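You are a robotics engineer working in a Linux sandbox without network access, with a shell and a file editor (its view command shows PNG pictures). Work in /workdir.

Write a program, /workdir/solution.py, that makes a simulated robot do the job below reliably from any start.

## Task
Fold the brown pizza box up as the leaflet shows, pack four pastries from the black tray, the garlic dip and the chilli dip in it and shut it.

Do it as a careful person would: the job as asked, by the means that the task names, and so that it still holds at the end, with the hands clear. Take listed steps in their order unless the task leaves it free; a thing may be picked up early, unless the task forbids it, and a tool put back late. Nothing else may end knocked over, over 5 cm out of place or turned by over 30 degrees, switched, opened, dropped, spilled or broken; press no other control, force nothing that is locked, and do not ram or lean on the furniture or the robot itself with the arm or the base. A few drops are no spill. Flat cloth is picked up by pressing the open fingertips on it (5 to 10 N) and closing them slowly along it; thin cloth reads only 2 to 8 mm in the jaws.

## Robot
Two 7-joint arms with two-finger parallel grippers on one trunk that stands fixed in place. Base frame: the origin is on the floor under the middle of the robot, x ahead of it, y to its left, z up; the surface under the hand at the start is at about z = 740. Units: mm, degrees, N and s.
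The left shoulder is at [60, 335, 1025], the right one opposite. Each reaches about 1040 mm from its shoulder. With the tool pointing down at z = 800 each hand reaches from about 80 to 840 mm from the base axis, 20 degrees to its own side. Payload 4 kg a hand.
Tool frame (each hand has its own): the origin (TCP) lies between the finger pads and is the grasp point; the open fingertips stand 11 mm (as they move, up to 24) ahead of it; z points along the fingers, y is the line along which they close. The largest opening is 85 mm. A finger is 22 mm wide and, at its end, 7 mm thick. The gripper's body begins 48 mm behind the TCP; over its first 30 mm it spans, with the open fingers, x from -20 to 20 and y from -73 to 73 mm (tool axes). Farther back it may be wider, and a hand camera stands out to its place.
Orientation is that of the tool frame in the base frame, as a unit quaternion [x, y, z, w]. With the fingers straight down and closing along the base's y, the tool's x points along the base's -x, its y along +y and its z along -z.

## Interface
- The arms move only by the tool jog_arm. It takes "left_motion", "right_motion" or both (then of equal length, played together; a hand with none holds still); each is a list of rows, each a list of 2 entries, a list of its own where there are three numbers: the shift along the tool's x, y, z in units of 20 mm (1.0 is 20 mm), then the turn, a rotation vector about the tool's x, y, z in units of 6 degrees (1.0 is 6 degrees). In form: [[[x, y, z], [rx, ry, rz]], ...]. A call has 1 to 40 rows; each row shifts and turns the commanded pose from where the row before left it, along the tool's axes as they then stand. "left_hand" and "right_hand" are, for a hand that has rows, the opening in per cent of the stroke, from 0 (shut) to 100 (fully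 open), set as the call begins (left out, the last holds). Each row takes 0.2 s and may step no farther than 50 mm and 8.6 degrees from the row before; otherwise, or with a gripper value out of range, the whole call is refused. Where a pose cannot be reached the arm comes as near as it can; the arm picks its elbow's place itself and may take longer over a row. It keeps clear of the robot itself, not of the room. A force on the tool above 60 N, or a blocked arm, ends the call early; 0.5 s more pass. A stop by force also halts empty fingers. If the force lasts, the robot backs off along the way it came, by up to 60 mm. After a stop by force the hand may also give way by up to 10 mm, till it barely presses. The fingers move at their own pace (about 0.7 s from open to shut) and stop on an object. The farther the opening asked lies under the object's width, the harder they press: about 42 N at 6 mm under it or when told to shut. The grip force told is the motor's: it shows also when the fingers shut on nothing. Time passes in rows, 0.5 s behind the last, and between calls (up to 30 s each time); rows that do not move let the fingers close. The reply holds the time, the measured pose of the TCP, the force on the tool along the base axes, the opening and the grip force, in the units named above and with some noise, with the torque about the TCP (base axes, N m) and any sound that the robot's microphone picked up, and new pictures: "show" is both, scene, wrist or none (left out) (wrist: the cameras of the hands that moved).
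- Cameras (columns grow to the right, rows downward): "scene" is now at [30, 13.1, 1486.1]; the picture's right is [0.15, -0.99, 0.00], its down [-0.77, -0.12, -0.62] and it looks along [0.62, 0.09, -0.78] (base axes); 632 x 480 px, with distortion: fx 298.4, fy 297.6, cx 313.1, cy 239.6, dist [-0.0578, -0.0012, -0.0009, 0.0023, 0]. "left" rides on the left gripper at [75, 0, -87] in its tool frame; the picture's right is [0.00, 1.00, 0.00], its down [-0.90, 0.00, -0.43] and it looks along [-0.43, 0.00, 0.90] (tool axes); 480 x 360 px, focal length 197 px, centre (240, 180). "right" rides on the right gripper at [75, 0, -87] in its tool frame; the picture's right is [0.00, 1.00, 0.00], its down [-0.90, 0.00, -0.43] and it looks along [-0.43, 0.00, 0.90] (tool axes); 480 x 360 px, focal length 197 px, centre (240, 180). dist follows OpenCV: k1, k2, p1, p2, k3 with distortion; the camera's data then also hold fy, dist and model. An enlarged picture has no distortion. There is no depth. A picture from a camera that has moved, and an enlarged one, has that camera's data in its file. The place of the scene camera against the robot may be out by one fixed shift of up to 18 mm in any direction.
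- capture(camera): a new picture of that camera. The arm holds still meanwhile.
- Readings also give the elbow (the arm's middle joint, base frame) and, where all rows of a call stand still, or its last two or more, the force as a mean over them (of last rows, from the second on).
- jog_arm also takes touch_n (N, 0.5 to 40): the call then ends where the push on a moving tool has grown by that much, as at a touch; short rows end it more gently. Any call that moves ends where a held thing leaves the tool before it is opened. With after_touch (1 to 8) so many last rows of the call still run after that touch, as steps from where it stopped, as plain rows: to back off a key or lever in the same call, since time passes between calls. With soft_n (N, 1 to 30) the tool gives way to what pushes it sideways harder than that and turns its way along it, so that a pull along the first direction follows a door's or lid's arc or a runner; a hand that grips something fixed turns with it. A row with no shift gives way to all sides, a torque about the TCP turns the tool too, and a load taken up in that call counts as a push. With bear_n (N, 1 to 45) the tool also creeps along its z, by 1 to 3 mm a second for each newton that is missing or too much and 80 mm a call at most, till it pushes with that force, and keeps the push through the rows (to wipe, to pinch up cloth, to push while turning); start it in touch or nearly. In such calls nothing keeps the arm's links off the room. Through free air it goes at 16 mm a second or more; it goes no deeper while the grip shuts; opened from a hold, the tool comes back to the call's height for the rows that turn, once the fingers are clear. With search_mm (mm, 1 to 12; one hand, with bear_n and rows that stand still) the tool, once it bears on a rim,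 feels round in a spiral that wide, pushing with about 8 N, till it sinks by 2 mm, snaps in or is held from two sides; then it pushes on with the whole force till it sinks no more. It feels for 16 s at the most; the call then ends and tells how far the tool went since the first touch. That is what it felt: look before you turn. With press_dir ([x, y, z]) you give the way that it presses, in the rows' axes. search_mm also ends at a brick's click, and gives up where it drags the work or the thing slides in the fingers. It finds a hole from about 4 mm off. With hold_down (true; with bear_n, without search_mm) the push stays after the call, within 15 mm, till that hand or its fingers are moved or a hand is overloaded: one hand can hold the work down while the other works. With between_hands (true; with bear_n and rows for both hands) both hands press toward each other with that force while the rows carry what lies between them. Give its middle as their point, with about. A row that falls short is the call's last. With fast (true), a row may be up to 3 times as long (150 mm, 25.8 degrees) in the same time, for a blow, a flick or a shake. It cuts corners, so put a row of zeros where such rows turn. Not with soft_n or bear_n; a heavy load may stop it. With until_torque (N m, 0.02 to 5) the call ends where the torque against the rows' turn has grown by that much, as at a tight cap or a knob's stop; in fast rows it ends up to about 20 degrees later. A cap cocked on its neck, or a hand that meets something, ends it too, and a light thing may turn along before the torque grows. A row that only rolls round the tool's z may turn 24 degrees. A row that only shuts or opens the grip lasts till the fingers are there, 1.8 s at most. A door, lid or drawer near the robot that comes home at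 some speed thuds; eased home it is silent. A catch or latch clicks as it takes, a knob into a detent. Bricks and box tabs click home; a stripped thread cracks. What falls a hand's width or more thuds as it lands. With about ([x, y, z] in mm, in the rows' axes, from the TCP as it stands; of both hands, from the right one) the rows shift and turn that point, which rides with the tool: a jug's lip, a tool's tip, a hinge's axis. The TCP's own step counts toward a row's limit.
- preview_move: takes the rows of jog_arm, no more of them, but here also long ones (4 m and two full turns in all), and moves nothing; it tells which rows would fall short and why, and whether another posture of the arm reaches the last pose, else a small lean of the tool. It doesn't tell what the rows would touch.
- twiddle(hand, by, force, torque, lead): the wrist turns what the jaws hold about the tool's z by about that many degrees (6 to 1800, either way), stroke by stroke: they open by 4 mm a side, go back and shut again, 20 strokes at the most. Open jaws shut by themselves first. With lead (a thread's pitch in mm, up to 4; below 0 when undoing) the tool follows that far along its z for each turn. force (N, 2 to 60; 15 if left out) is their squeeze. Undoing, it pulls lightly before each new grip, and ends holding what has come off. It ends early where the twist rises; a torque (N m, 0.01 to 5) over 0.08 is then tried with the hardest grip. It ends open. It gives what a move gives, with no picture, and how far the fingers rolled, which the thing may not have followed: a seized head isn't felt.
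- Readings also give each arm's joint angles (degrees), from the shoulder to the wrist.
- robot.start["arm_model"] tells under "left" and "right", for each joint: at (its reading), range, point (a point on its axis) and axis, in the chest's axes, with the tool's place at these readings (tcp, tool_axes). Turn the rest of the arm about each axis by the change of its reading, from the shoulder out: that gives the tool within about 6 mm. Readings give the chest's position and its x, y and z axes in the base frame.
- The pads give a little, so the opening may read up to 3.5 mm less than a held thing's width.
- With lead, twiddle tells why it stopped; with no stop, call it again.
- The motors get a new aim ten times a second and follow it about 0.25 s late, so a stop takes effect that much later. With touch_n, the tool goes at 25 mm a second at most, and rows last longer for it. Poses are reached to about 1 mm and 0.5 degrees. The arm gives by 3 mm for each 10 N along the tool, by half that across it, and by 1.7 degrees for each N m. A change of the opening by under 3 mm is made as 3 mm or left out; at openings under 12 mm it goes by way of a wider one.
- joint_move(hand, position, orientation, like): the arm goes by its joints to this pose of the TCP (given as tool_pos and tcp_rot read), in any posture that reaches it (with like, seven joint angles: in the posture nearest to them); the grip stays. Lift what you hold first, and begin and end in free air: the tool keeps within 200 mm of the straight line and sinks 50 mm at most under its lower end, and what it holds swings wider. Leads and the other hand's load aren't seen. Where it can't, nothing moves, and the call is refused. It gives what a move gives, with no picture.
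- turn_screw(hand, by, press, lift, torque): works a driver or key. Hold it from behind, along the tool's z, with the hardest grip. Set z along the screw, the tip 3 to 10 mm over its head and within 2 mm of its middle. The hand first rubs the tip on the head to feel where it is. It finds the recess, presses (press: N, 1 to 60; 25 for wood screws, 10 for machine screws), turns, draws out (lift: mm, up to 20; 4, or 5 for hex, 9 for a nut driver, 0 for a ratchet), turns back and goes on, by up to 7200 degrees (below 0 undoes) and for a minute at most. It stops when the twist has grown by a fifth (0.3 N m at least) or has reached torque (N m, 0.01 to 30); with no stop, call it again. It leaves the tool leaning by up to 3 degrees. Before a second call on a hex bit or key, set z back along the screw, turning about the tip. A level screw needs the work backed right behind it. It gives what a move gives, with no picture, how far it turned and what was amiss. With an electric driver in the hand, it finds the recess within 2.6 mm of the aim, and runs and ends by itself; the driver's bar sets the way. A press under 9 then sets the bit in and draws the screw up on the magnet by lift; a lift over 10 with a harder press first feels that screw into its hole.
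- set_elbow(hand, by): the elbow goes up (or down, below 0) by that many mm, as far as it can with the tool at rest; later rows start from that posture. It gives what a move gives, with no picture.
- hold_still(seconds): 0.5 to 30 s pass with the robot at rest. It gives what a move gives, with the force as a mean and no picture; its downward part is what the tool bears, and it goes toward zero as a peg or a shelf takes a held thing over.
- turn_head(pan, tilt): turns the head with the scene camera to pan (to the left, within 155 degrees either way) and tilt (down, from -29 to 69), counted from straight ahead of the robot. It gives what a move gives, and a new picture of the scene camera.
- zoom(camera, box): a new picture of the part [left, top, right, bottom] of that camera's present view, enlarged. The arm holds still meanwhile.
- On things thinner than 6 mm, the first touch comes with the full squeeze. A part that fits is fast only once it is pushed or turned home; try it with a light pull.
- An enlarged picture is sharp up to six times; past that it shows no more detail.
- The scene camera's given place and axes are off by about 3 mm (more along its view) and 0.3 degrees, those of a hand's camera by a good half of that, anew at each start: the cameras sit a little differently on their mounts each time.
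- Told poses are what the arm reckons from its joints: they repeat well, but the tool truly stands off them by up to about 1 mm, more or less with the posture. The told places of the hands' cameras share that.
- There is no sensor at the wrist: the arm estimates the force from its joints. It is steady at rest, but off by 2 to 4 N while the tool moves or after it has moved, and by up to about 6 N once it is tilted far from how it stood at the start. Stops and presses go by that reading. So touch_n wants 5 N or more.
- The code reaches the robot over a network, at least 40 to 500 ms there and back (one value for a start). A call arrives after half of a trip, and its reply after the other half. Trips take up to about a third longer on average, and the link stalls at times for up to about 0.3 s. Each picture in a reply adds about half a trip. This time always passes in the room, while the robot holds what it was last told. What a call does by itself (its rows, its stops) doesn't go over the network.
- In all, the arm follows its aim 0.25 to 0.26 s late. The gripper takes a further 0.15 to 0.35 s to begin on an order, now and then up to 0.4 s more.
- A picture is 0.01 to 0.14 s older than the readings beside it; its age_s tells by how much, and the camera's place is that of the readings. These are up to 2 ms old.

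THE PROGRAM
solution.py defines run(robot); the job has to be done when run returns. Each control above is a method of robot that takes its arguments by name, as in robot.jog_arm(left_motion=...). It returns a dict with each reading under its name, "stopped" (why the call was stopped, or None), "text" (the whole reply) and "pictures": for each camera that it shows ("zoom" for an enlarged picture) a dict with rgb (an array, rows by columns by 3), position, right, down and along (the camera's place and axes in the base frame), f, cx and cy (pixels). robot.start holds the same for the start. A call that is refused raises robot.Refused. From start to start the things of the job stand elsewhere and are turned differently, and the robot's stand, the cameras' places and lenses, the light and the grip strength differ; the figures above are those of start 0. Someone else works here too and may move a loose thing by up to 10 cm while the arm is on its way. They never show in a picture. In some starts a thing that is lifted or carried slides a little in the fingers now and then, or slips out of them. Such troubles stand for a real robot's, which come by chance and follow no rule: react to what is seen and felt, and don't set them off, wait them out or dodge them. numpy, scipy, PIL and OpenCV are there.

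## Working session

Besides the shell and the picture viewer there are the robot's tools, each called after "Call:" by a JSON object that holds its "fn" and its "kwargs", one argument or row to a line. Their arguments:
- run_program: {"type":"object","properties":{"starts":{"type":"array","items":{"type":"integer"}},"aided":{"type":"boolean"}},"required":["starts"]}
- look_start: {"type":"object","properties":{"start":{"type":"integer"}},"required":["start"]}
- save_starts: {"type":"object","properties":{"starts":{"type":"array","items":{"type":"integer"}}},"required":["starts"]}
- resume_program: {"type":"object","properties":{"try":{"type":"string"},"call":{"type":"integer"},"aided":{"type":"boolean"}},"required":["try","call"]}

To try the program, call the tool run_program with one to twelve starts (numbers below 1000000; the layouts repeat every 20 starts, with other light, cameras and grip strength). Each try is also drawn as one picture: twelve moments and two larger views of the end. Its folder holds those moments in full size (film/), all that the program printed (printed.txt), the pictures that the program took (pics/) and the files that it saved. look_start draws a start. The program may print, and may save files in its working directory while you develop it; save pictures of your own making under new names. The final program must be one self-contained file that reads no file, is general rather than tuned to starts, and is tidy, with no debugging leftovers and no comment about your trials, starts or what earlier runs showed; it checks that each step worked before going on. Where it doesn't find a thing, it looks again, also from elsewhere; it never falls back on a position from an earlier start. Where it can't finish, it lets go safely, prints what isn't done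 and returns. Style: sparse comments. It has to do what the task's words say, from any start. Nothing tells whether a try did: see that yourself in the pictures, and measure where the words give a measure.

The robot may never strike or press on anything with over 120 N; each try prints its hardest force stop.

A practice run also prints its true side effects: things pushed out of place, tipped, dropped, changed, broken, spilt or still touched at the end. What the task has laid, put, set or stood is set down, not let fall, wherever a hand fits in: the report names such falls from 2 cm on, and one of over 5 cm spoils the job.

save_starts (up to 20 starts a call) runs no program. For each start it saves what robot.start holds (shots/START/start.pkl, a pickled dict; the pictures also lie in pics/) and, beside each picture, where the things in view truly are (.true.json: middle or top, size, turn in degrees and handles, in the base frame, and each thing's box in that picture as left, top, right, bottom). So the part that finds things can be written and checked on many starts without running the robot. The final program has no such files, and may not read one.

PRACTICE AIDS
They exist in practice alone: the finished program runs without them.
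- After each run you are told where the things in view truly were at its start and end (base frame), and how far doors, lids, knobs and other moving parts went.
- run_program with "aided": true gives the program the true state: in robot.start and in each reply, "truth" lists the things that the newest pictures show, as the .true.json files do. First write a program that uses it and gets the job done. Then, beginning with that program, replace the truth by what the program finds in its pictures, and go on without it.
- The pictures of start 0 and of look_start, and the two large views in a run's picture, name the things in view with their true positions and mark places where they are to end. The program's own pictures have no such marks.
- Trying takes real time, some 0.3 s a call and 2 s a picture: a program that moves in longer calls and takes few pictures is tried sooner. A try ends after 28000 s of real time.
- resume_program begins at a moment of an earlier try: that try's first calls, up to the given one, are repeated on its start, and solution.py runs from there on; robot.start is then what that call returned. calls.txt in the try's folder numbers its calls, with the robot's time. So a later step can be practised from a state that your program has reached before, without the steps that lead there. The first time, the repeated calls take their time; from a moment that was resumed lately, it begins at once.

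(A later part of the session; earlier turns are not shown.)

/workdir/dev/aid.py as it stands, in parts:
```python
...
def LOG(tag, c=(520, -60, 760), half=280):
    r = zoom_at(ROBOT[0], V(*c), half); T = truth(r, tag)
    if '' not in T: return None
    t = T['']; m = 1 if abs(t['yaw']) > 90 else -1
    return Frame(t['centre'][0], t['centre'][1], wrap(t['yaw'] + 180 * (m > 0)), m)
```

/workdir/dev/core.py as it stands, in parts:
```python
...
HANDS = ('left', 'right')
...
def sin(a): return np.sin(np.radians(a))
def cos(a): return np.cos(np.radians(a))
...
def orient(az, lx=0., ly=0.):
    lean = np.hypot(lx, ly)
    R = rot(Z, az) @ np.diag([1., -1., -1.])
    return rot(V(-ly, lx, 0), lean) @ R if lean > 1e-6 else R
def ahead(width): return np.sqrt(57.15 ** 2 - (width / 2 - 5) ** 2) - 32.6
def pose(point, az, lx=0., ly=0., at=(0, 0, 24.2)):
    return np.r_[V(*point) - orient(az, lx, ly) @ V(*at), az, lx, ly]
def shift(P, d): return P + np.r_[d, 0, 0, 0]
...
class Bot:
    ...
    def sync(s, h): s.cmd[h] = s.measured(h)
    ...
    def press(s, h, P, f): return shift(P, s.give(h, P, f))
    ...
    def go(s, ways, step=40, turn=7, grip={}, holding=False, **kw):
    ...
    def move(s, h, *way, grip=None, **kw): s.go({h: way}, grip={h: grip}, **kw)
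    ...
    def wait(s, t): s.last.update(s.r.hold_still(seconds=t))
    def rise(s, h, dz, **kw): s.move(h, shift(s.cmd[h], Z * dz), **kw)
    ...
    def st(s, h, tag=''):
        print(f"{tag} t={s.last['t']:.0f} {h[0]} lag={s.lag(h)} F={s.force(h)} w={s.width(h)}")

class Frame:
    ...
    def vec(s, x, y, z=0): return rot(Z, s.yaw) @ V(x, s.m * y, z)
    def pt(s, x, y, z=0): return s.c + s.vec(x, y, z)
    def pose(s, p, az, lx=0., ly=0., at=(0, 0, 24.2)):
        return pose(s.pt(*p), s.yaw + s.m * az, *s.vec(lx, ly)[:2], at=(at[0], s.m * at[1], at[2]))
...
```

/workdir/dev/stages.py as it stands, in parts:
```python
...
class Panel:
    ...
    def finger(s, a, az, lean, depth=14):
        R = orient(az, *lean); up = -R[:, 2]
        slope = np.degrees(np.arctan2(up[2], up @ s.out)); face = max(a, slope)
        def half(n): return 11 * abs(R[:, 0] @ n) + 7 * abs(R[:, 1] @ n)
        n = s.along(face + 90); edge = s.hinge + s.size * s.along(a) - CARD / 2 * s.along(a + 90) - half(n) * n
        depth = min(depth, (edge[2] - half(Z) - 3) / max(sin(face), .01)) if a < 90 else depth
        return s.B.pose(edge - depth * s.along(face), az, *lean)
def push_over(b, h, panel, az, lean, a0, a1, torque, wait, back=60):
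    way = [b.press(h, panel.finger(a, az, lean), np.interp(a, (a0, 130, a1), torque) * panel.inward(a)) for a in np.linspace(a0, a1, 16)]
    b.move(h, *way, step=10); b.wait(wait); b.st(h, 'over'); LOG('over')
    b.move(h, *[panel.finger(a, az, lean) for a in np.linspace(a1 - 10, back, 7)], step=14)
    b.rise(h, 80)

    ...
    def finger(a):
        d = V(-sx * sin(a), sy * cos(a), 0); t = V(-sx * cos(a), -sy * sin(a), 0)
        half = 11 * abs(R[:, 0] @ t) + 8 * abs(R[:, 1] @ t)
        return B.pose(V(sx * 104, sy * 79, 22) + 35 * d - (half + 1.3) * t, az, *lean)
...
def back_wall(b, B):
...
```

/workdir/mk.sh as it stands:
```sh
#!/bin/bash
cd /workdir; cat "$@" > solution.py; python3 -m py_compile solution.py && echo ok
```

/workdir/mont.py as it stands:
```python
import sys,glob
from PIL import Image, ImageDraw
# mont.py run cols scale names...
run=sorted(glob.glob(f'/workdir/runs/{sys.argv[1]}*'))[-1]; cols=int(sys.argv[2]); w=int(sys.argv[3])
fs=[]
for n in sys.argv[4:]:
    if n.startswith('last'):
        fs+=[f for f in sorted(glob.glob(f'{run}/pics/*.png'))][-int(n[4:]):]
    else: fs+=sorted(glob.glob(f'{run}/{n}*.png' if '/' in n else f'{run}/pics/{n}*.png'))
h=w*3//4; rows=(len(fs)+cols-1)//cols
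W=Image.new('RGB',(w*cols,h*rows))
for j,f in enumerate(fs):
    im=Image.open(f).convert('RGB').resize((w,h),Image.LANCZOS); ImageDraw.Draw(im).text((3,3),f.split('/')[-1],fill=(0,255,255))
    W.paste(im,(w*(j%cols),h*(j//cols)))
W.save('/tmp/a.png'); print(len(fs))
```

View /tmp/a.png

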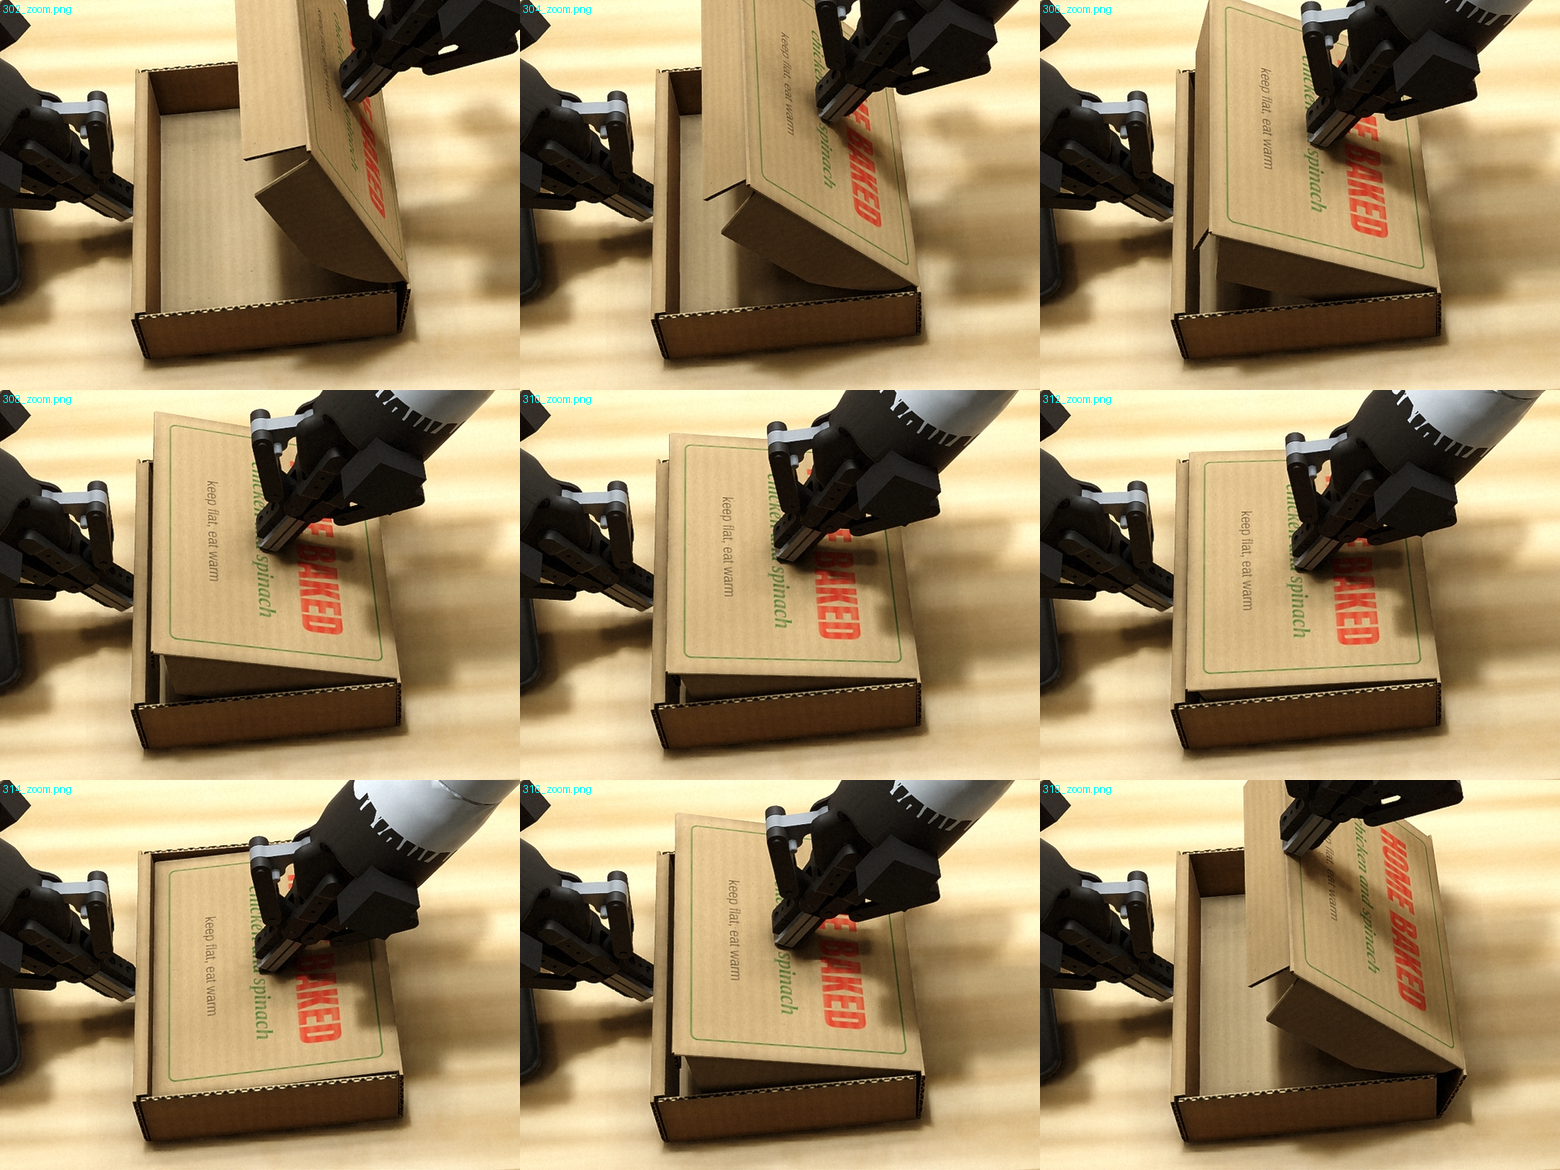

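Call:
{"fn": "resume_program", "kwargs": {
  "try": "027_start11",
  "call": 243,
  "aided": true
}}

```text
start 11: the program ran to its end; ended at 551 s after 26 calls; force stops 0; side effects: none; picture: runs/028_start11/film.png
truly, at the start (base frame, mm): brown pizza box middle [572.0, -33.0, 741.0], turned -180.0 degrees; pastry middle [529.0, 268.0, 755.0], turned -83.0 degrees; brown pizza box inside top [572.0, -35.0, 743.0], turned -180.0 degrees; pastry middle [729.0, 308.0, 755.0], turned -74.0 degrees; pastry middle [595.0, 281.0, 755.0], turned -80.0 degrees; pastry middle [662.0, 295.0, 755.0], turned -77.0 degrees; garlic dip middle [500.0, -458.0, 756.0], turned 68.0 degrees; chilli dip middle [584.0, -491.0, 756.0], turned 68.0 degrees; brown pizza box inner wall middle [571.0, 132.0, 741.0], turned to -0.0 degrees (shut 90.0, open 0.0); brown pizza box wall top middle [571.0, 103.0, 741.0], turned to -0.0 degrees (shut 90.0, open 0.0); black tray middle [629.0, 288.0, 745.0], turned -78.0 degrees; brown pizza box right front ear middle [444.0, 74.0, 741.0], turned to -0.0 degrees (shut 90.0, open 0.0); brown pizza box front wall middle [571.0, 74.0, 741.0], turned to -0.0 degrees (shut 90.0, open 0.0); brown pizza box right back ear middle [446.0, -141.0, 741.0], turned to 0.0 degrees (shut 90.0, open 0.0); brown pizza box right lid wing middle [457.0, -246.0, 741.0], turned to 0.0 degrees (shut 90.0, open 0.0); brown pizza box left front ear middle [698.0, 75.0, 741.0], turned to -0.0 degrees (shut 90.0, open 0.0)
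truly, at the end (base frame, mm): brown pizza box middle [546.0, 35.0, 741.0], turned -179.0 degrees; pastry middle [529.0, 268.0, 755.0], turned -83.0 degrees; brown pizza box inside top [546.0, 33.0, 743.0], turned -179.0 degrees; pastry middle [729.0, 308.0, 755.0], turned -74.0 degrees; pastry middle [595.0, 281.0, 755.0], turned -80.0 degrees; pastry middle [662.0, 295.0, 755.0], turned -77.0 degrees; garlic dip middle [500.0, -458.0, 756.0], turned 68.0 degrees; chilli dip middle [584.0, -491.0, 756.0], turned 68.0 degrees; brown pizza box wall top middle [544.0, 114.0, 793.0], turned to 86.5 degrees (shut 90.0, open 0.0); brown pizza box front wall middle [544.0, 117.0, 767.0], turned to 89.5 degrees (shut 90.0, open 0.0); brown pizza box inner wall middle [545.0, 110.0, 768.0], turned to 92.7 degrees (shut 90.0, open 0.0); brown pizza box right front ear middle [472.0, 112.0, 767.0], turned to 89.6 degrees (shut 90.0, open 0.0); brown pizza box lid flap middle [547.0, -20.0, 918.0], turned to 102.3 degrees (shut 90.0, open 0.0); brown pizza box right side middle [445.0, 33.0, 767.0], turned to 90.0 degrees (shut 90.0, open 0.0); brown pizza box left side middle [647.0, 37.0, 767.0], turned to 90.1 degrees (shut 90.0, open 0.0); brown pizza box lid middle [548.0, -59.0, 855.0], turned to 55.1 degrees (shut 90.0, open 0.0)
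truly, parts that move: brown pizza box inner wall turns from 90 (shut) to 0 (open) degrees: -0 at the start, -0 to 93.8 on the way, 92.7 at the end; brown pizza box wall top turns from 90 (shut) to 0 (open) degrees: -0 at the start, -0 to 86.8 on the way, 86.5 at the end; brown pizza box right front ear turns from 90 (shut) to 0 (open) degrees: -0 at the start, -0 to 89.6 on the way, 89.6 at the end; brown pizza box front wall turns from 90 (shut) to 0 (open) degrees: -0 at the start, -0 to 89.9 on the way, 89.5 at the end; brown pizza box right back ear turns from 90 (shut) to 0 (open) degrees: 0 at the start, 0 to 87.2 on the way, 87.2 at the end; brown pizza box right lid wing turns from 90 (shut) to 0 (open) degrees: 0 at the start, 0 to 92.3 on the way, 92.1 at the end; brown pizza box left front ear turns from 90 (shut) to 0 (open) degrees: -0 at the start, -0 to -0 on the way, -0 at the end; brown pizza box lid turns from 90 (shut) to 0 (open) degrees: 0 at the start, -0.4 to 92.5 on the way, 55.1 at the end
   T start ([545.0, 33.0, 741.0], -179.0, 0) Rs=90 Ls=90 Rfe=90 fw=90 wt=86 iw=93 lid=14 flap=103
   T front ([546.0, 35.0, 741.0], -179.0, 0) Rfe=90 fw=90 wt=86 iw=93 lid=86 flap=102 Rw=92 Lw=90
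   !! hands clear by 4
   T z 54 ([546.0, 35.0, 741.0], -179.0, 0) Rfe=90 fw=90 wt=86 iw=93 lid=89 flap=102 Rw=92 Lw=90
 t=536 r lag=[ 0.6 -0.5  1.4] F=[-0.8  0.3  3.6] w=0.0
   !! hands clear by 2
   T z 50 ([546.0, 35.0, 741.0], -179.0, 0) Rfe=90 fw=90 wt=86 iw=93 lid=91 flap=102 Rw=92 Lw=90
 t=537 r lag=[ 0.7 -0.6  1.5] F=[-0.3 -1.7 -1.8] w=0.0
   !! hands clear by 0
   T z 46 ([546.0, 35.0, 741.0], -179.0, 0) Rfe=90 fw=90 wt=86 iw=93 lid=92 flap=102 Rw=92 Lw=90
 t=539 r lag=[ 0.7 -0.3  2. ] F=[-0.7 -0.8  1.5] w=0.0
   !! hands clear by -1
   T z 42 ([546.0, 35.0, 741.0], -179.0, 0) Rfe=90 fw=90 wt=86 iw=93 lid=92 flap=103 Rw=92 Lw=90
 t=540 r lag=[ 0.7 -0.7  5.4] F=[-2.8 -2.4  6.6] w=0.0
   !! hands clear by -2
   T z 38 ([546.0, 35.0, 741.0], -179.0, 0) Rfe=90 fw=90 wt=86 iw=93 lid=92 flap=103 Rw=92 Lw=90
 t=542 r lag=[ 0.8 -0.6  8.9] F=[-3.8 -3.2 11.7] w=0.0
   !! hands clear by -3
   T z 34 ([546.0, 35.0, 741.0], -179.0, 0) Rfe=90 fw=90 wt=86 iw=93 lid=92 flap=103 Rw=92 Lw=90
 t=544 r lag=[ 0.9 -0.4 12.7] F=[-6.  -5.1 17.6] w=0.0
   !! hands clear by -2
   T up ([546.0, 35.0, 741.0], -179.0, 0) Rfe=90 fw=90 wt=86 iw=93 lid=87 flap=102 Rw=92 Lw=90
   T end ([546.0, 35.0, 741.0], -179.0, 0) Rs=90 Ls=90 Rfe=90 fw=90 wt=86 iw=93 lid=55 flap=102
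T 550.4
```

```bash
cd /workdir
sed -n 155,228p runs/024_start11/calls.txt | tr '\n' ';'
```

```text
155 310.4 s capture;156 310.5 s zoom;157 314.3 s jog_arm;158 317.7 s jog_arm;159 319.7 s jog_arm;160 319.7 s zoom;161 321.5 s jog_arm;162 323.7 s jog_arm;163 325.9 s jog_arm;164 325.9 s zoom;165 327.8 s jog_arm;166 328.8 s jog_arm;167 328.9 s zoom;168 332.1 s jog_arm;169 333.1 s jog_arm;170 335.1 s jog_arm;171 337.5 s jog_arm;172 337.6 s zoom;173 339.8 s jog_arm;174 341.7 s jog_arm;175 344.5 s jog_arm;176 347.6 s jog_arm;177 353.2 s hold_still;178 353.2 s zoom;179 355.6 s jog_arm;180 356.6 s jog_arm;181 357.6 s jog_arm;182 358.7 s jog_arm;183 362.5 s jog_arm;184 368.3 s jog_arm;185 369.6 s jog_arm;186 371.8 s jog_arm;187 375.3 s jog_arm;188 380.9 s hold_still;189 380.9 s zoom;190 382.9 s jog_arm;191 383.7 s jog_arm;192 384.8 s jog_arm;193 386.0 s jog_arm;194 389.1 s jog_arm;195 389.2 s zoom;196 393.6 s jog_arm;197 395.0 s jog_arm;198 395.1 s zoom;199 396.5 s jog_arm;200 397.7 s jog_arm;201 398.9 s jog_arm;202 400.8 s jog_arm;203 402.0 s jog_arm;204 405.6 s jog_arm;205 406.8 s jog_arm;206 409.4 s jog_arm;207 409.5 s zoom;208 413.6 s jog_arm;209 422.1 s hold_still;210 422.2 s zoom;211 424.4 s jog_arm;212 426.2 s jog_arm;213 430.7 s jog_arm;214 434.7 s jog_arm;215 443.3 s hold_still;216 443.4 s zoom;217 446.2 s jog_arm;218 447.9 s jog_arm;219 455.8 s jog_arm;220 459.8 s jog_arm;221 468.4 s hold_still;222 468.5 s zoom;223 470.5 s jog_arm;224 471.7 s jog_arm;225 473.9 s jog_arm;226 475.0 s jog_arm;227 475.1 s zoom;
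```

```bash
cd /workdir; cat > dev/m.py <<'E'
def main(robot):
    b = Bot(robot); F, K = HANDS
    B = LOG('start')
    for sx in (1, -1):
        wing = Panel(B, (sx * 97, -238), (sx, 0), 42); lean = (sx * 12, -20); az = 90 + sx * 90
        P = shift(wing.finger(20, az, lean), B.vec(sx * 12, 0))
        b.move(K, shift(P, Z * 80), P)
        push_over(b, K, wing, az, lean, 20, 105, (1, 8, 9), 6, 40)
    b.rise(F, 110, step=10); b.wait(1); b.sync(F)
    B = LOG('wings')
    back_wall(b, B); B = LOG('up'); print('T', b.last['t']); c = B.pt(0, 0, 50)
    lid = Panel(B, (0, -81.5), (0, -1), 153, 51)
    def fin(a): return lid.finger(a, 0, (0, -35), 70)
    S = B.pose((0, 83 + 9, 30), 0, 0, 40)
    b.move(F, shift(S, B.vec(0, 25, 80)), grip=0); b.move(F, shift(S, B.vec(0, 25, 0))); b.move(F, S, step=6)
    b.move(K, shift(fin(90), B.vec(0, -110, -25)), fin(90), step=14)
    for a0, a1 in ((90, 130), (130, 150), (150, 165), (165, 180)):
        b.move(K, *[fin(a) for a in np.linspace(a0, a1, 4)], step=8); LOG(f'lid {a1}', c, 170); b.st(K); b.st(F)
    b.move(K, b.press(K, fin(180), -12 * Z), step=3); LOG('pressed', c, 170); b.st(K)
    b.move(F, shift(S, B.vec(0, 25, 80)))
    b.rise(K, 30, step=5); LOG('up', c, 170); b.rise(K, 90); b.wait(5); LOG('end', c, 170)
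    print('T', b.last['t'])
E
./mk.sh dev/core.py dev/aid.py dev/stages.py dev/m.py
```

```text
ok
```

Call:
{"fn": "resume_program", "kwargs": {
  "try": "024_start11",
  "call": 212,
  "aided": true
}}

```text
start 11: the program ran to its end; ended at 544 s after 53 calls; force stops 0; side effects: pz box lid is still touched; picture: runs/029_start11/film.png
truly, at the start (base frame, mm): brown pizza box middle [572.0, -33.0, 741.0], turned -180.0 degrees; pastry middle [529.0, 268.0, 755.0], turned -83.0 degrees; brown pizza box inside top [572.0, -35.0, 743.0], turned -180.0 degrees; pastry middle [729.0, 308.0, 755.0], turned -74.0 degrees; pastry middle [595.0, 281.0, 755.0], turned -80.0 degrees; pastry middle [662.0, 295.0, 755.0], turned -77.0 degrees; garlic dip middle [500.0, -458.0, 756.0], turned 68.0 degrees; chilli dip middle [584.0, -491.0, 756.0], turned 68.0 degrees; brown pizza box inner wall middle [571.0, 132.0, 741.0], turned to -0.0 degrees (shut 90.0, open 0.0); brown pizza box wall top middle [571.0, 103.0, 741.0], turned to -0.0 degrees (shut 90.0, open 0.0); black tray middle [629.0, 288.0, 745.0], turned -78.0 degrees; brown pizza box right front ear middle [444.0, 74.0, 741.0], turned to -0.0 degrees (shut 90.0, open 0.0); brown pizza box front wall middle [571.0, 74.0, 741.0], turned to -0.0 degrees (shut 90.0, open 0.0); brown pizza box right back ear middle [446.0, -141.0, 741.0], turned to 0.0 degrees (shut 90.0, open 0.0); brown pizza box right lid wing middle [457.0, -246.0, 741.0], turned to 0.0 degrees (shut 90.0, open 0.0); brown pizza box left front ear middle [698.0, 75.0, 741.0], turned to -0.0 degrees (shut 90.0, open 0.0)
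truly, at the end (base frame, mm): brown pizza box middle [539.0, 102.0, 742.0], turned 179.0 degrees; pastry middle [529.0, 268.0, 755.0], turned -83.0 degrees; brown pizza box inside top [539.0, 101.0, 743.0], turned 179.0 degrees; pastry middle [729.0, 308.0, 755.0], turned -74.0 degrees; pastry middle [595.0, 281.0, 755.0], turned -80.0 degrees; pastry middle [662.0, 295.0, 755.0], turned -77.0 degrees; garlic dip middle [500.0, -458.0, 756.0], turned 68.0 degrees; chilli dip middle [584.0, -491.0, 756.0], turned 68.0 degrees; brown pizza box lid flap middle [539.0, 67.0, 914.0], turned to 102.5 degrees (shut 90.0, open 0.0); brown pizza box lid middle [538.0, 22.0, 856.0], turned to 54.6 degrees (shut 90.0, open 0.0); brown pizza box wall top middle [540.0, 181.0, 793.0], turned to 86.5 degrees (shut 90.0, open 0.0); brown pizza box inner wall middle [540.0, 177.0, 768.0], turned to 92.7 degrees (shut 90.0, open 0.0); brown pizza box front wall middle [540.0, 184.0, 767.0], turned to 89.4 degrees (shut 90.0, open 0.0); brown pizza box right front ear middle [468.0, 182.0, 768.0], turned to 89.6 degrees (shut 90.0, open 0.0); brown pizza box right lid wing middle [422.0, 25.0, 858.0], turned to 1.3 degrees (shut 90.0, open 0.0); brown pizza box left lid wing middle [655.0, 22.0, 858.0], turned to 1.3 degrees (shut 90.0, open 0.0)
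truly, parts that move: brown pizza box inner wall turns from 90 (shut) to 0 (open) degrees: -0 at the start, -0 to 100.9 on the way, 92.7 at the end; brown pizza box wall top turns from 90 (shut) to 0 (open) degrees: -0 at the start, -0 to 88.4 on the way, 86.5 at the end; brown pizza box right front ear turns from 90 (shut) to 0 (open) degrees: -0 at the start, -0 to 89.6 on the way, 89.6 at the end; brown pizza box front wall turns from 90 (shut) to 0 (open) degrees: -0 at the start, -0 to 90.5 on the way, 89.4 at the end; brown pizza box right back ear turns from 90 (shut) to 0 (open) degrees: 0 at the start, 0 to 109.7 on the way, 89.4 at the end; brown pizza box right lid wing turns from 90 (shut) to 0 (open) degrees: 0 at the start, 0 to 101.3 on the way, 1.3 at the end; brown pizza box left front ear turns from 90 (shut) to 0 (open) degrees: -0 at the start, -0 to -0 on the way, -0 at the end; brown pizza box left back ear turns from 90 (shut) to 0 (open) degrees: 84.9 at the start, 84.9 to 100 on the way, 100 at the end
   T start ([542.0, 33.0, 742.0], -180.0, 0) Ls=90 Rbe=87 Lbe=85 bw=-0 lid=0 flap=103 Rw=13 Lw=14
over t=442 r lag=[ 3.1 -0.2 11.7] F=[-1.6 -0.6 16.4] w=0.0
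   T over ([542.0, 33.0, 742.0], -180.0, 0) Ls=90 Rbe=87 Lbe=85 bw=-0 lid=0 flap=103 Rw=13 Lw=101
   !! hands clear by -8
over t=463 r lag=[3.9 2.4 9.2] F=[-1.   3.4 21.7] w=0.0
   T over ([545.0, 34.0, 742.0], -179.0, 0) Ls=90 Rbe=87 Lbe=85 bw=-0 lid=0 flap=103 Rw=101 Lw=58
   T wings ([539.0, 40.0, 742.0], -180.0, 0) Ls=90 Rbe=87 Lbe=85 bw=-0 lid=0 flap=103 Rw=58 Lw=58
pinched t=483 l lag=[ 0.1 -0.7  2.2] F=[ 0.3 -1.6  0.2] w=9.6
   T raised ([540.0, 39.0, 742.0], -180.0, 0) Rs=90 Ls=90 fw=90 wt=87 iw=94 lid=31 flap=103 Rw=58
   T up ([539.0, 39.0, 741.0], -180.0, 0) Rs=90 Ls=90 fw=90 wt=86 iw=93 lid=14 flap=103 Rw=58
T 513.6
   T lid 130 ([540.0, 43.0, 742.0], -180.0, 0) Rfe=90 fw=90 wt=86 iw=93 bw=90 lid=36 flap=103 Rw=58
 t=527 r lag=[-0.3 -0.3  0.2] F=[ 1.1 -5.   1.9] w=0.0
 t=527 l lag=[0.2 0.6 2.5] F=[-0.2  0.9 -0.6] w=0.0
   T lid 150 ([540.0, 44.0, 741.0], -180.0, 0) Rfe=90 fw=90 wt=86 iw=93 bw=91 lid=53 flap=103 Rw=38
 t=529 r lag=[ 0.2 -1.   4.5] F=[-1.9 -5.   8.1] w=0.0
 t=529 l lag=[0.4 0.8 2.6] F=[ 0.5  1.9 -1. ] w=0.0
   T lid 165 ([540.0, 43.0, 741.0], -180.0, 0) Rfe=90 Rbe=109 fw=90 wt=86 iw=93 bw=91 lid=69 flap=103
 t=530 r lag=[0.3 1.1 3.5] F=[ 0.3 -0.7  6.5] w=0.0
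 t=530 l lag=[0.3 0.6 2.7] F=[ 0.3  1.8 -0.7] w=0.0
   T lid 180 ([540.0, 43.0, 741.0], -180.0, 0) Rfe=90 Rbe=104 fw=90 wt=86 iw=93 bw=91 lid=84 flap=103
 t=532 r lag=[0.3 1.2 4.6] F=[-0.2 -1.2  6.8] w=0.0
 t=532 l lag=[0.2 0.4 2.8] F=[ 0.4  1.3 -0.2] w=0.0
   T pressed ([540.0, 43.0, 741.0], -180.0, 0) Rfe=90 Rbe=100 fw=90 wt=86 iw=93 bw=91 lid=88 flap=102
 t=533 r lag=[1.4 2.7 6.3] F=[-0.5  1.3  7.7] w=0.0
   T up ([539.0, 48.0, 741.0], -180.0, 0) Rbe=89 fw=89 wt=86 iw=93 bw=87 lid=75 flap=102 Rw=1
   T end ([539.0, 102.0, 742.0], 179.0, 0) Rfe=90 fw=89 wt=86 iw=93 lid=55 flap=102 Rw=1 Lw=1
T 544.1
```

```bash
cd /workdir; python3 mont.py 029 3 520 last9
```

```text
9
```

View /tmp/a.png

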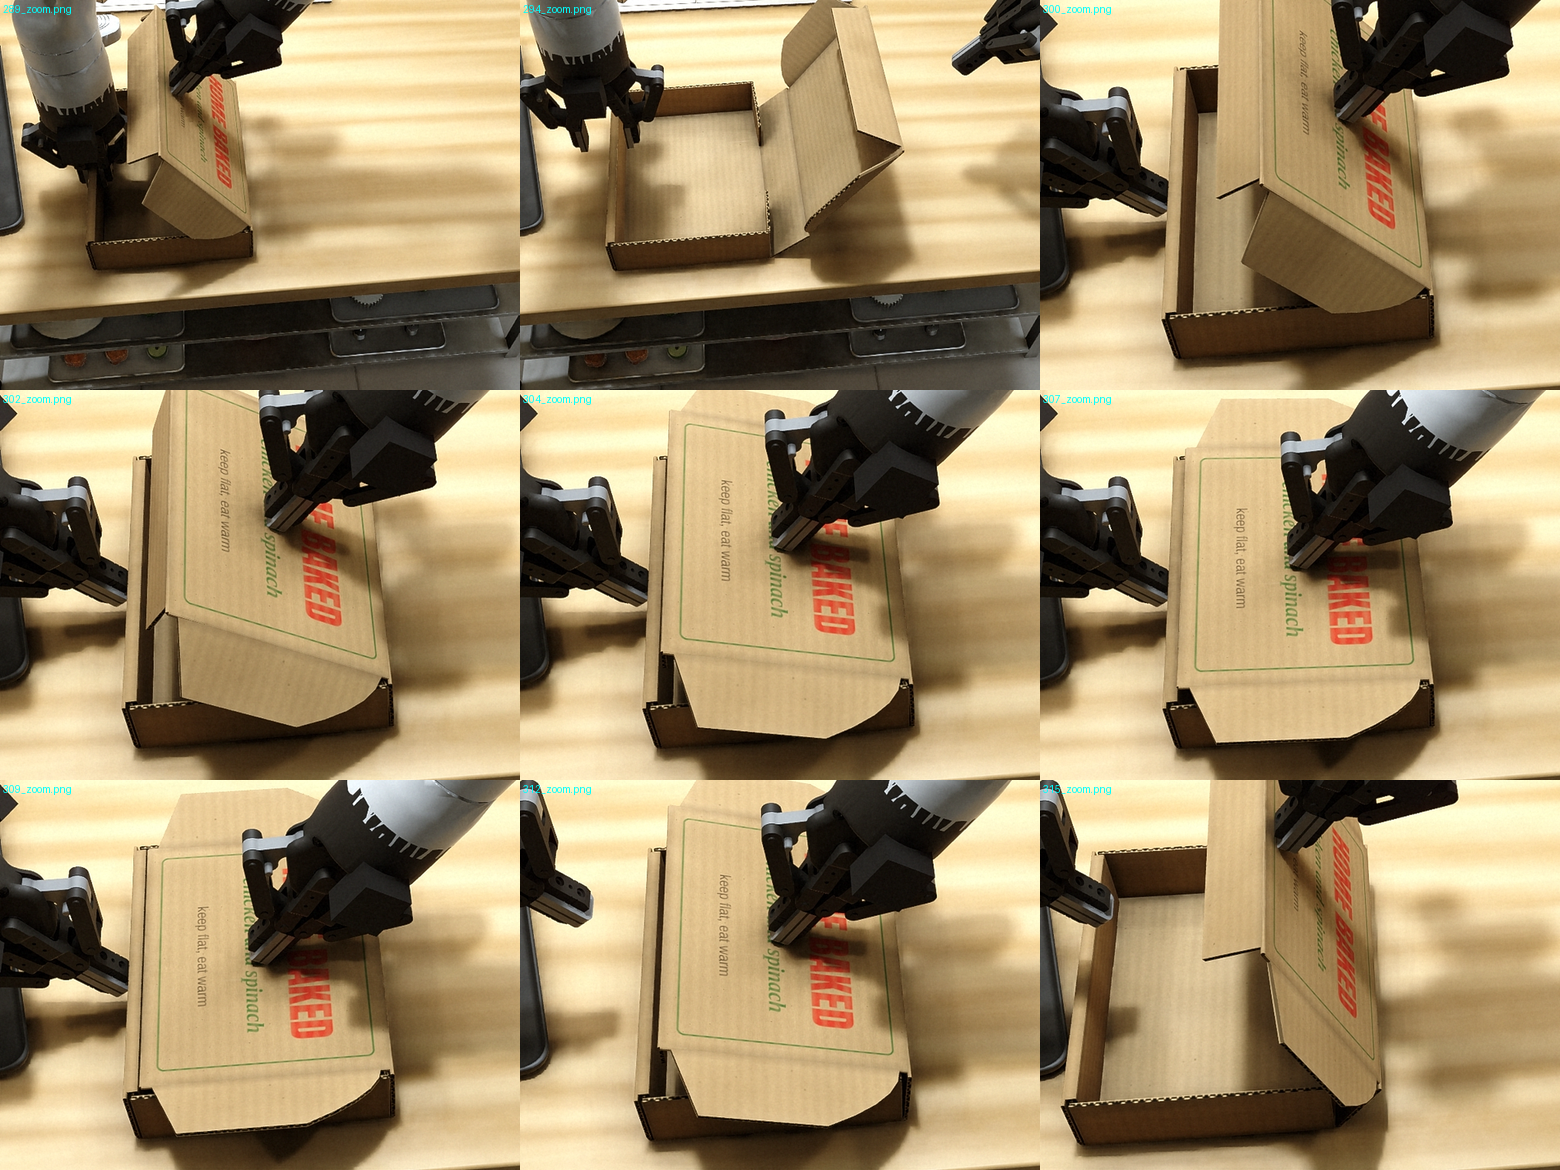

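```bash
cd /workdir
cat >> dev/stages.py <<'E'

def shut(b, B):
    F, K = HANDS[::B.m]; c = B.pt(0, 0, 50)
    def jaws(y, z, lean): return B.pose((0, y, z), 0, 0, -lean, at=(0, -42.5, ahead(85)))
    def early(a):
        r = np.interp(a, (0, 30, 63), (75, 70, 60)); off = np.interp(a, (0, 42), (6, 1.3))
        return jaws(-81.5 + r * sin(a) - off * cos(a), 52.3 + r * cos(a) + off * sin(a), 48)
    def late(a):
        lean = 90 - a + np.degrees(np.arcsin((1.3 + 34.3 * sin(a) - 2 * cos(a)) / 85))
        return jaws(-83.5 + 85 * cos(lean), 18 + 85 * sin(lean), lean)
    def nail(y, z, lean): return B.pose((0, y, z), 90, 0, lean, at=(-11, 0, 24.2))
    S = nail(84, 35, 30)
    b.move(F, shift(S, B.vec(0, 25, 80)), grip=0); b.move(F, shift(S, B.vec(0, 15, 0))); b.move(F, S, step=6)
    b.move(K, shift(early(0), B.vec(0, -110, 0)), grip=85)
    b.move(K, *[early(a) for a in np.linspace(0, 56, 8)], late(63), late(67), step=12); LOG('lid 67', c, 170); b.st(K); b.st(F)
    b.move(F, nail(112, 45, 30), nail(118, 105, 25), step=12); LOG('F out', c, 170)
    b.move(F, nail(95, 105, 18), nail(75, 92, 18), nail(58, 84, 18), step=6); LOG('flap', c, 170); b.st(K); b.st(F)
    b.go({F: [nail(59, 73, 18), nail(61, 62, 18)], K: [late(74), late(82)]}, step=4, turn=2); LOG('tuck', c, 170); b.st(K); b.st(F)
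    b.move(K, late(86), step=4, turn=2); LOG('tuck2', c, 170); b.st(K); b.st(F)
    b.move(F, nail(85, 66, 18), step=5); b.move(F, nail(120, 130, 18)); LOG('F away', c, 170)
    b.move(K, late(90), b.press(K, late(91), -14 * Z), step=3, turn=2); LOG('pressed', c, 170); b.st(K)
    b.move(K, shift(late(90), B.vec(0, -6, 6)), step=4); b.move(K, shift(late(90), B.vec(0, -20, 30)), step=6); LOG('up', c, 170); b.rise(K, 120); b.wait(5); LOG('end', c, 170)
E
cat > dev/m.py <<'E'
def main(robot):
    b = Bot(robot); F, K = HANDS
    B = LOG('start')
    push_over(b, K, Panel(B, (0, -286), (0, -1), 42), 90, (0, -42), 35, 102, (7, 9, 10), 1, 40)
    for sx in (1, -1):
        wing = Panel(B, (sx * 97, -245), (sx, 0), 42); lean = (sx * 12, -22); az = 90 - sx * 90
        P = shift(wing.finger(20, az, lean), B.vec(sx * 12, 0))
        b.move(K, shift(P, Z * 80), P)
        push_over(b, K, wing, az, lean, 20, 154, (1, 8, 9), 8, 60)
    b.rise(F, 110, step=10); b.wait(1); b.sync(F); b.sync(K)
    B = LOG('wings')
    back_wall(b, B); B = LOG('up'); print('T', b.last['t'])
    shut(b, B)
    print('T', b.last['t'])
E
./mk.sh dev/core.py dev/aid.py dev/stages.py dev/m.py; python3 - <<'E'
import sys; sys.path.insert(0,'/workdir')
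from solution import *
B=Frame(0,0,0,1)
P=B.pose((0,0,0),0,0,-40,at=(0,-42.5,ahead(85))); print(P, orient(*P[3:]))
P=B.pose((0,0,0),90,0,30,at=(-11,0,24.2)); print(P)
E
```

```text
ok
[  0.  -39.3 720.7   0.    0.  -40. ] [[ 1.   0.   0. ]
 [ 0.  -0.8  0.6]
 [ 0.  -0.6 -0.8]]
[  0.   21.6 755.5  90.    0.   30. ]
```

Call:
{"fn": "resume_program", "kwargs": {
  "try": "024_start11",
  "call": 207,
  "aided": true
}}

```text
start 11: the program ran to its end; ended at 549 s after 63 calls; force stops 0; side effects: none; picture: runs/030_start11/film.png
truly, at the start (base frame, mm): brown pizza box middle [572.0, -33.0, 741.0], turned -180.0 degrees; pastry middle [529.0, 268.0, 755.0], turned -83.0 degrees; brown pizza box inside top [572.0, -35.0, 743.0], turned -180.0 degrees; pastry middle [729.0, 308.0, 755.0], turned -74.0 degrees; pastry middle [595.0, 281.0, 755.0], turned -80.0 degrees; pastry middle [662.0, 295.0, 755.0], turned -77.0 degrees; garlic dip middle [500.0, -458.0, 756.0], turned 68.0 degrees; chilli dip middle [584.0, -491.0, 756.0], turned 68.0 degrees; brown pizza box inner wall middle [571.0, 132.0, 741.0], turned to -0.0 degrees (shut 90.0, open 0.0); brown pizza box wall top middle [571.0, 103.0, 741.0], turned to -0.0 degrees (shut 90.0, open 0.0); black tray middle [629.0, 288.0, 745.0], turned -78.0 degrees; brown pizza box right front ear middle [444.0, 74.0, 741.0], turned to -0.0 degrees (shut 90.0, open 0.0); brown pizza box front wall middle [571.0, 74.0, 741.0], turned to -0.0 degrees (shut 90.0, open 0.0); brown pizza box right back ear middle [446.0, -141.0, 741.0], turned to 0.0 degrees (shut 90.0, open 0.0); brown pizza box right lid wing middle [457.0, -246.0, 741.0], turned to 0.0 degrees (shut 90.0, open 0.0);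 brown pizza box left front ear middle [698.0, 75.0, 741.0], turned to -0.0 degrees (shut 90.0, open 0.0)
truly, at the end (base frame, mm): brown pizza box middle [539.0, 46.0, 741.0], turned -178.0 degrees; pastry middle [529.0, 268.0, 755.0], turned -83.0 degrees; brown pizza box inside top [539.0, 45.0, 743.0], turned -178.0 degrees; pastry middle [729.0, 308.0, 755.0], turned -74.0 degrees; pastry middle [595.0, 281.0, 755.0], turned -80.0 degrees; pastry middle [662.0, 295.0, 755.0], turned -77.0 degrees; garlic dip middle [500.0, -458.0, 756.0], turned 68.0 degrees; chilli dip middle [584.0, -491.0, 756.0], turned 68.0 degrees; brown pizza box wall top middle [537.0, 125.0, 793.0], turned to 86.5 degrees (shut 90.0, open 0.0); brown pizza box front wall middle [537.0, 128.0, 767.0], turned to 89.4 degrees (shut 90.0, open 0.0); brown pizza box inner wall middle [537.0, 121.0, 768.0], turned to 92.7 degrees (shut 90.0, open 0.0); brown pizza box lid flap middle [537.0, 116.0, 765.0], turned to 84.9 degrees (shut 90.0, open 0.0); brown pizza box right front ear middle [465.0, 123.0, 767.0], turned to 89.6 degrees (shut 90.0, open 0.0); brown pizza box lid middle [540.0, 39.0, 789.0], turned to 94.8 degrees (shut 90.0, open 0.0); brown pizza box back wall middle [542.0, -36.0, 767.0], turned to 87.7 degrees (shut 90.0, open 0.0); brown pizza box right back ear middle [469.0, -34.0, 767.0], turned to 89.5 degrees (shut 90.0, open 0.0)
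truly, parts that move: brown pizza box inner wall turns from 90 (shut) to 0 (open) degrees: -0 at the start, -0 to 100.9 on the way, 92.7 at the end; brown pizza box wall top turns from 90 (shut) to 0 (open) degrees: -0 at the start, -0 to 88.4 on the way, 86.5 at the end; brown pizza box right front ear turns from 90 (shut) to 0 (open) degrees: -0 at the start, -0 to 89.6 on the way, 89.6 at the end; brown pizza box front wall turns from 90 (shut) to 0 (open) degrees: -0 at the start, -0 to 90.5 on the way, 89.4 at the end; brown pizza box right back ear turns from 90 (shut) to 0 (open) degrees: 0 at the start, 0 to 90 on the way, 89.5 at the end; brown pizza box right lid wing turns from 90 (shut) to 0 (open) degrees: 0 at the start, 0 to 148.5 on the way, 88 at the end; brown pizza box left front ear turns from 90 (shut) to 0 (open) degrees: -0 at the start, -0 to -0 on the way, -0 at the end; brown pizza box left back ear turns from 90 (shut) to 0 (open) degrees: 84.9 at the start, 84.9 to 90 on the way, 89.5 at the end
   T start ([542.0, 33.0, 742.0], -180.0, 0) Rbe=87 Lbe=85 bw=-0 lid=0 flap=25 Rw=13 Lw=14
over t=415 r lag=[ 0.5 -0.8  1.6] F=[-1.5 -4.2  0. ] w=0.0
   T over ([542.0, 33.0, 742.0], -180.0, 0) Ls=90 Rbe=87 Lbe=85 bw=-0 lid=0 flap=108 Rw=13 Lw=14
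over t=436 r lag=[ 4.7 -0.   5.2] F=[ 5.  -0.9  8.3] w=0.0
   T over ([542.0, 33.0, 742.0], -180.0, 0) Ls=90 Rbe=87 Lbe=85 bw=-0 lid=0 flap=57 Rw=13 Lw=151
   !! hands clear by 4
over t=459 r lag=[0.  0.9 1.1] F=[-2.2 -0.6  3.3] w=0.0
   T over ([544.0, 34.0, 742.0], -179.0, 0) Rs=90 Rbe=87 Lbe=85 bw=-0 lid=0 flap=57 Rw=148 Lw=90
   T wings ([538.0, 40.0, 742.0], -180.0, 0) Rs=90 Rbe=87 Lbe=85 bw=-0 lid=0 flap=57 Rw=88 Lw=90
pinched t=478 l lag=[ 0.1 -0.1  0.7] F=[-0.6 -0.8 -1. ] w=9.6
   T raised ([539.0, 41.0, 742.0], -180.0, 0) Rs=90 fw=90 wt=87 iw=94 lid=28 flap=50 Rw=88 Lw=90
   T up ([538.0, 38.0, 741.0], -180.0, 0) Rs=90 Ls=90 fw=90 wt=87 iw=93 lid=12 flap=50 Rw=88
T 508.1
   T lid 67 ([542.0, 38.0, 741.0], -178.0, 0) Rfe=90 Rbe=90 fw=90 wt=86 iw=93 bw=90 lid=65 flap=50
 t=523 r lag=[ 0.7 -0.7  0.5] F=[ 0.7 -2.1  1.3] w=85.3
 t=523 l lag=[ 1.1 -0.2  2.1] F=[-0.4  0.6 -0.9] w=0.0
   T F out ([541.0, 39.0, 741.0], -178.0, 0) Rbe=90 Lbe=90 fw=90 wt=86 bw=90 lid=64 flap=50 Rw=88
   T flap ([541.0, 37.0, 741.0], -178.0, 0) Rbe=89 Lbe=89 fw=90 wt=86 iw=93 bw=86 lid=71 flap=106
 t=529 r lag=[ 0.7 -1.9  1. ] F=[ 1.9 -5.   2.6] w=86.1
 t=529 l lag=[1.2 1.  2.6] F=[ 0.3  4.3 -0.2] w=0.0
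   T tuck ([542.0, 38.0, 741.0], -178.0, 0) Rbe=90 Lbe=90 fw=90 wt=86 iw=93 bw=90 lid=77 flap=118
 t=531 r lag=[ 1.1 -0.7  5.1] F=[-2.3 -4.8  6.7] w=86.3
 t=531 l lag=[1.4 0.8 0.3] F=[-1.2  2.7  0.6] w=0.0
   T tuck2 ([542.0, 38.0, 741.0], -178.0, 0) Rbe=90 Lbe=90 fw=90 wt=86 iw=93 bw=90 lid=78 flap=120
 t=532 r lag=[ 1.5 -0.8  7.5] F=[-0.8 -4.5  9.8] w=86.1
 t=532 l lag=[ 0.8  2.1 -1.2] F=[0.1 5.2 1.1] w=0.0
   T F away ([541.0, 45.0, 741.0], -178.0, 0) Rs=90 Rbe=90 Lbe=90 wt=86 bw=90 lid=84 Rw=88 Lw=90
   T pressed ([541.0, 48.0, 741.0], -178.0, 0) Rs=90 Rbe=90 Lbe=90 wt=86 bw=89 lid=94 Rw=88 Lw=90
 t=538 r lag=[2.5 0.3 5.8] F=[-0.2 -1.2  9.9] w=85.3
   T up ([539.0, 46.0, 741.0], -178.0, 0) Rbe=90 Lbe=90 fw=89 wt=86 bw=88 lid=95 Rw=88 Lw=90
   T end ([539.0, 46.0, 741.0], -178.0, 0) Rfe=90 Rbe=90 fw=89 wt=86 iw=93 bw=88 lid=95 flap=85
T 548.8
```

```bash
cd /workdir; python3 mont.py 030 3 520 last9
```

```text
9
```

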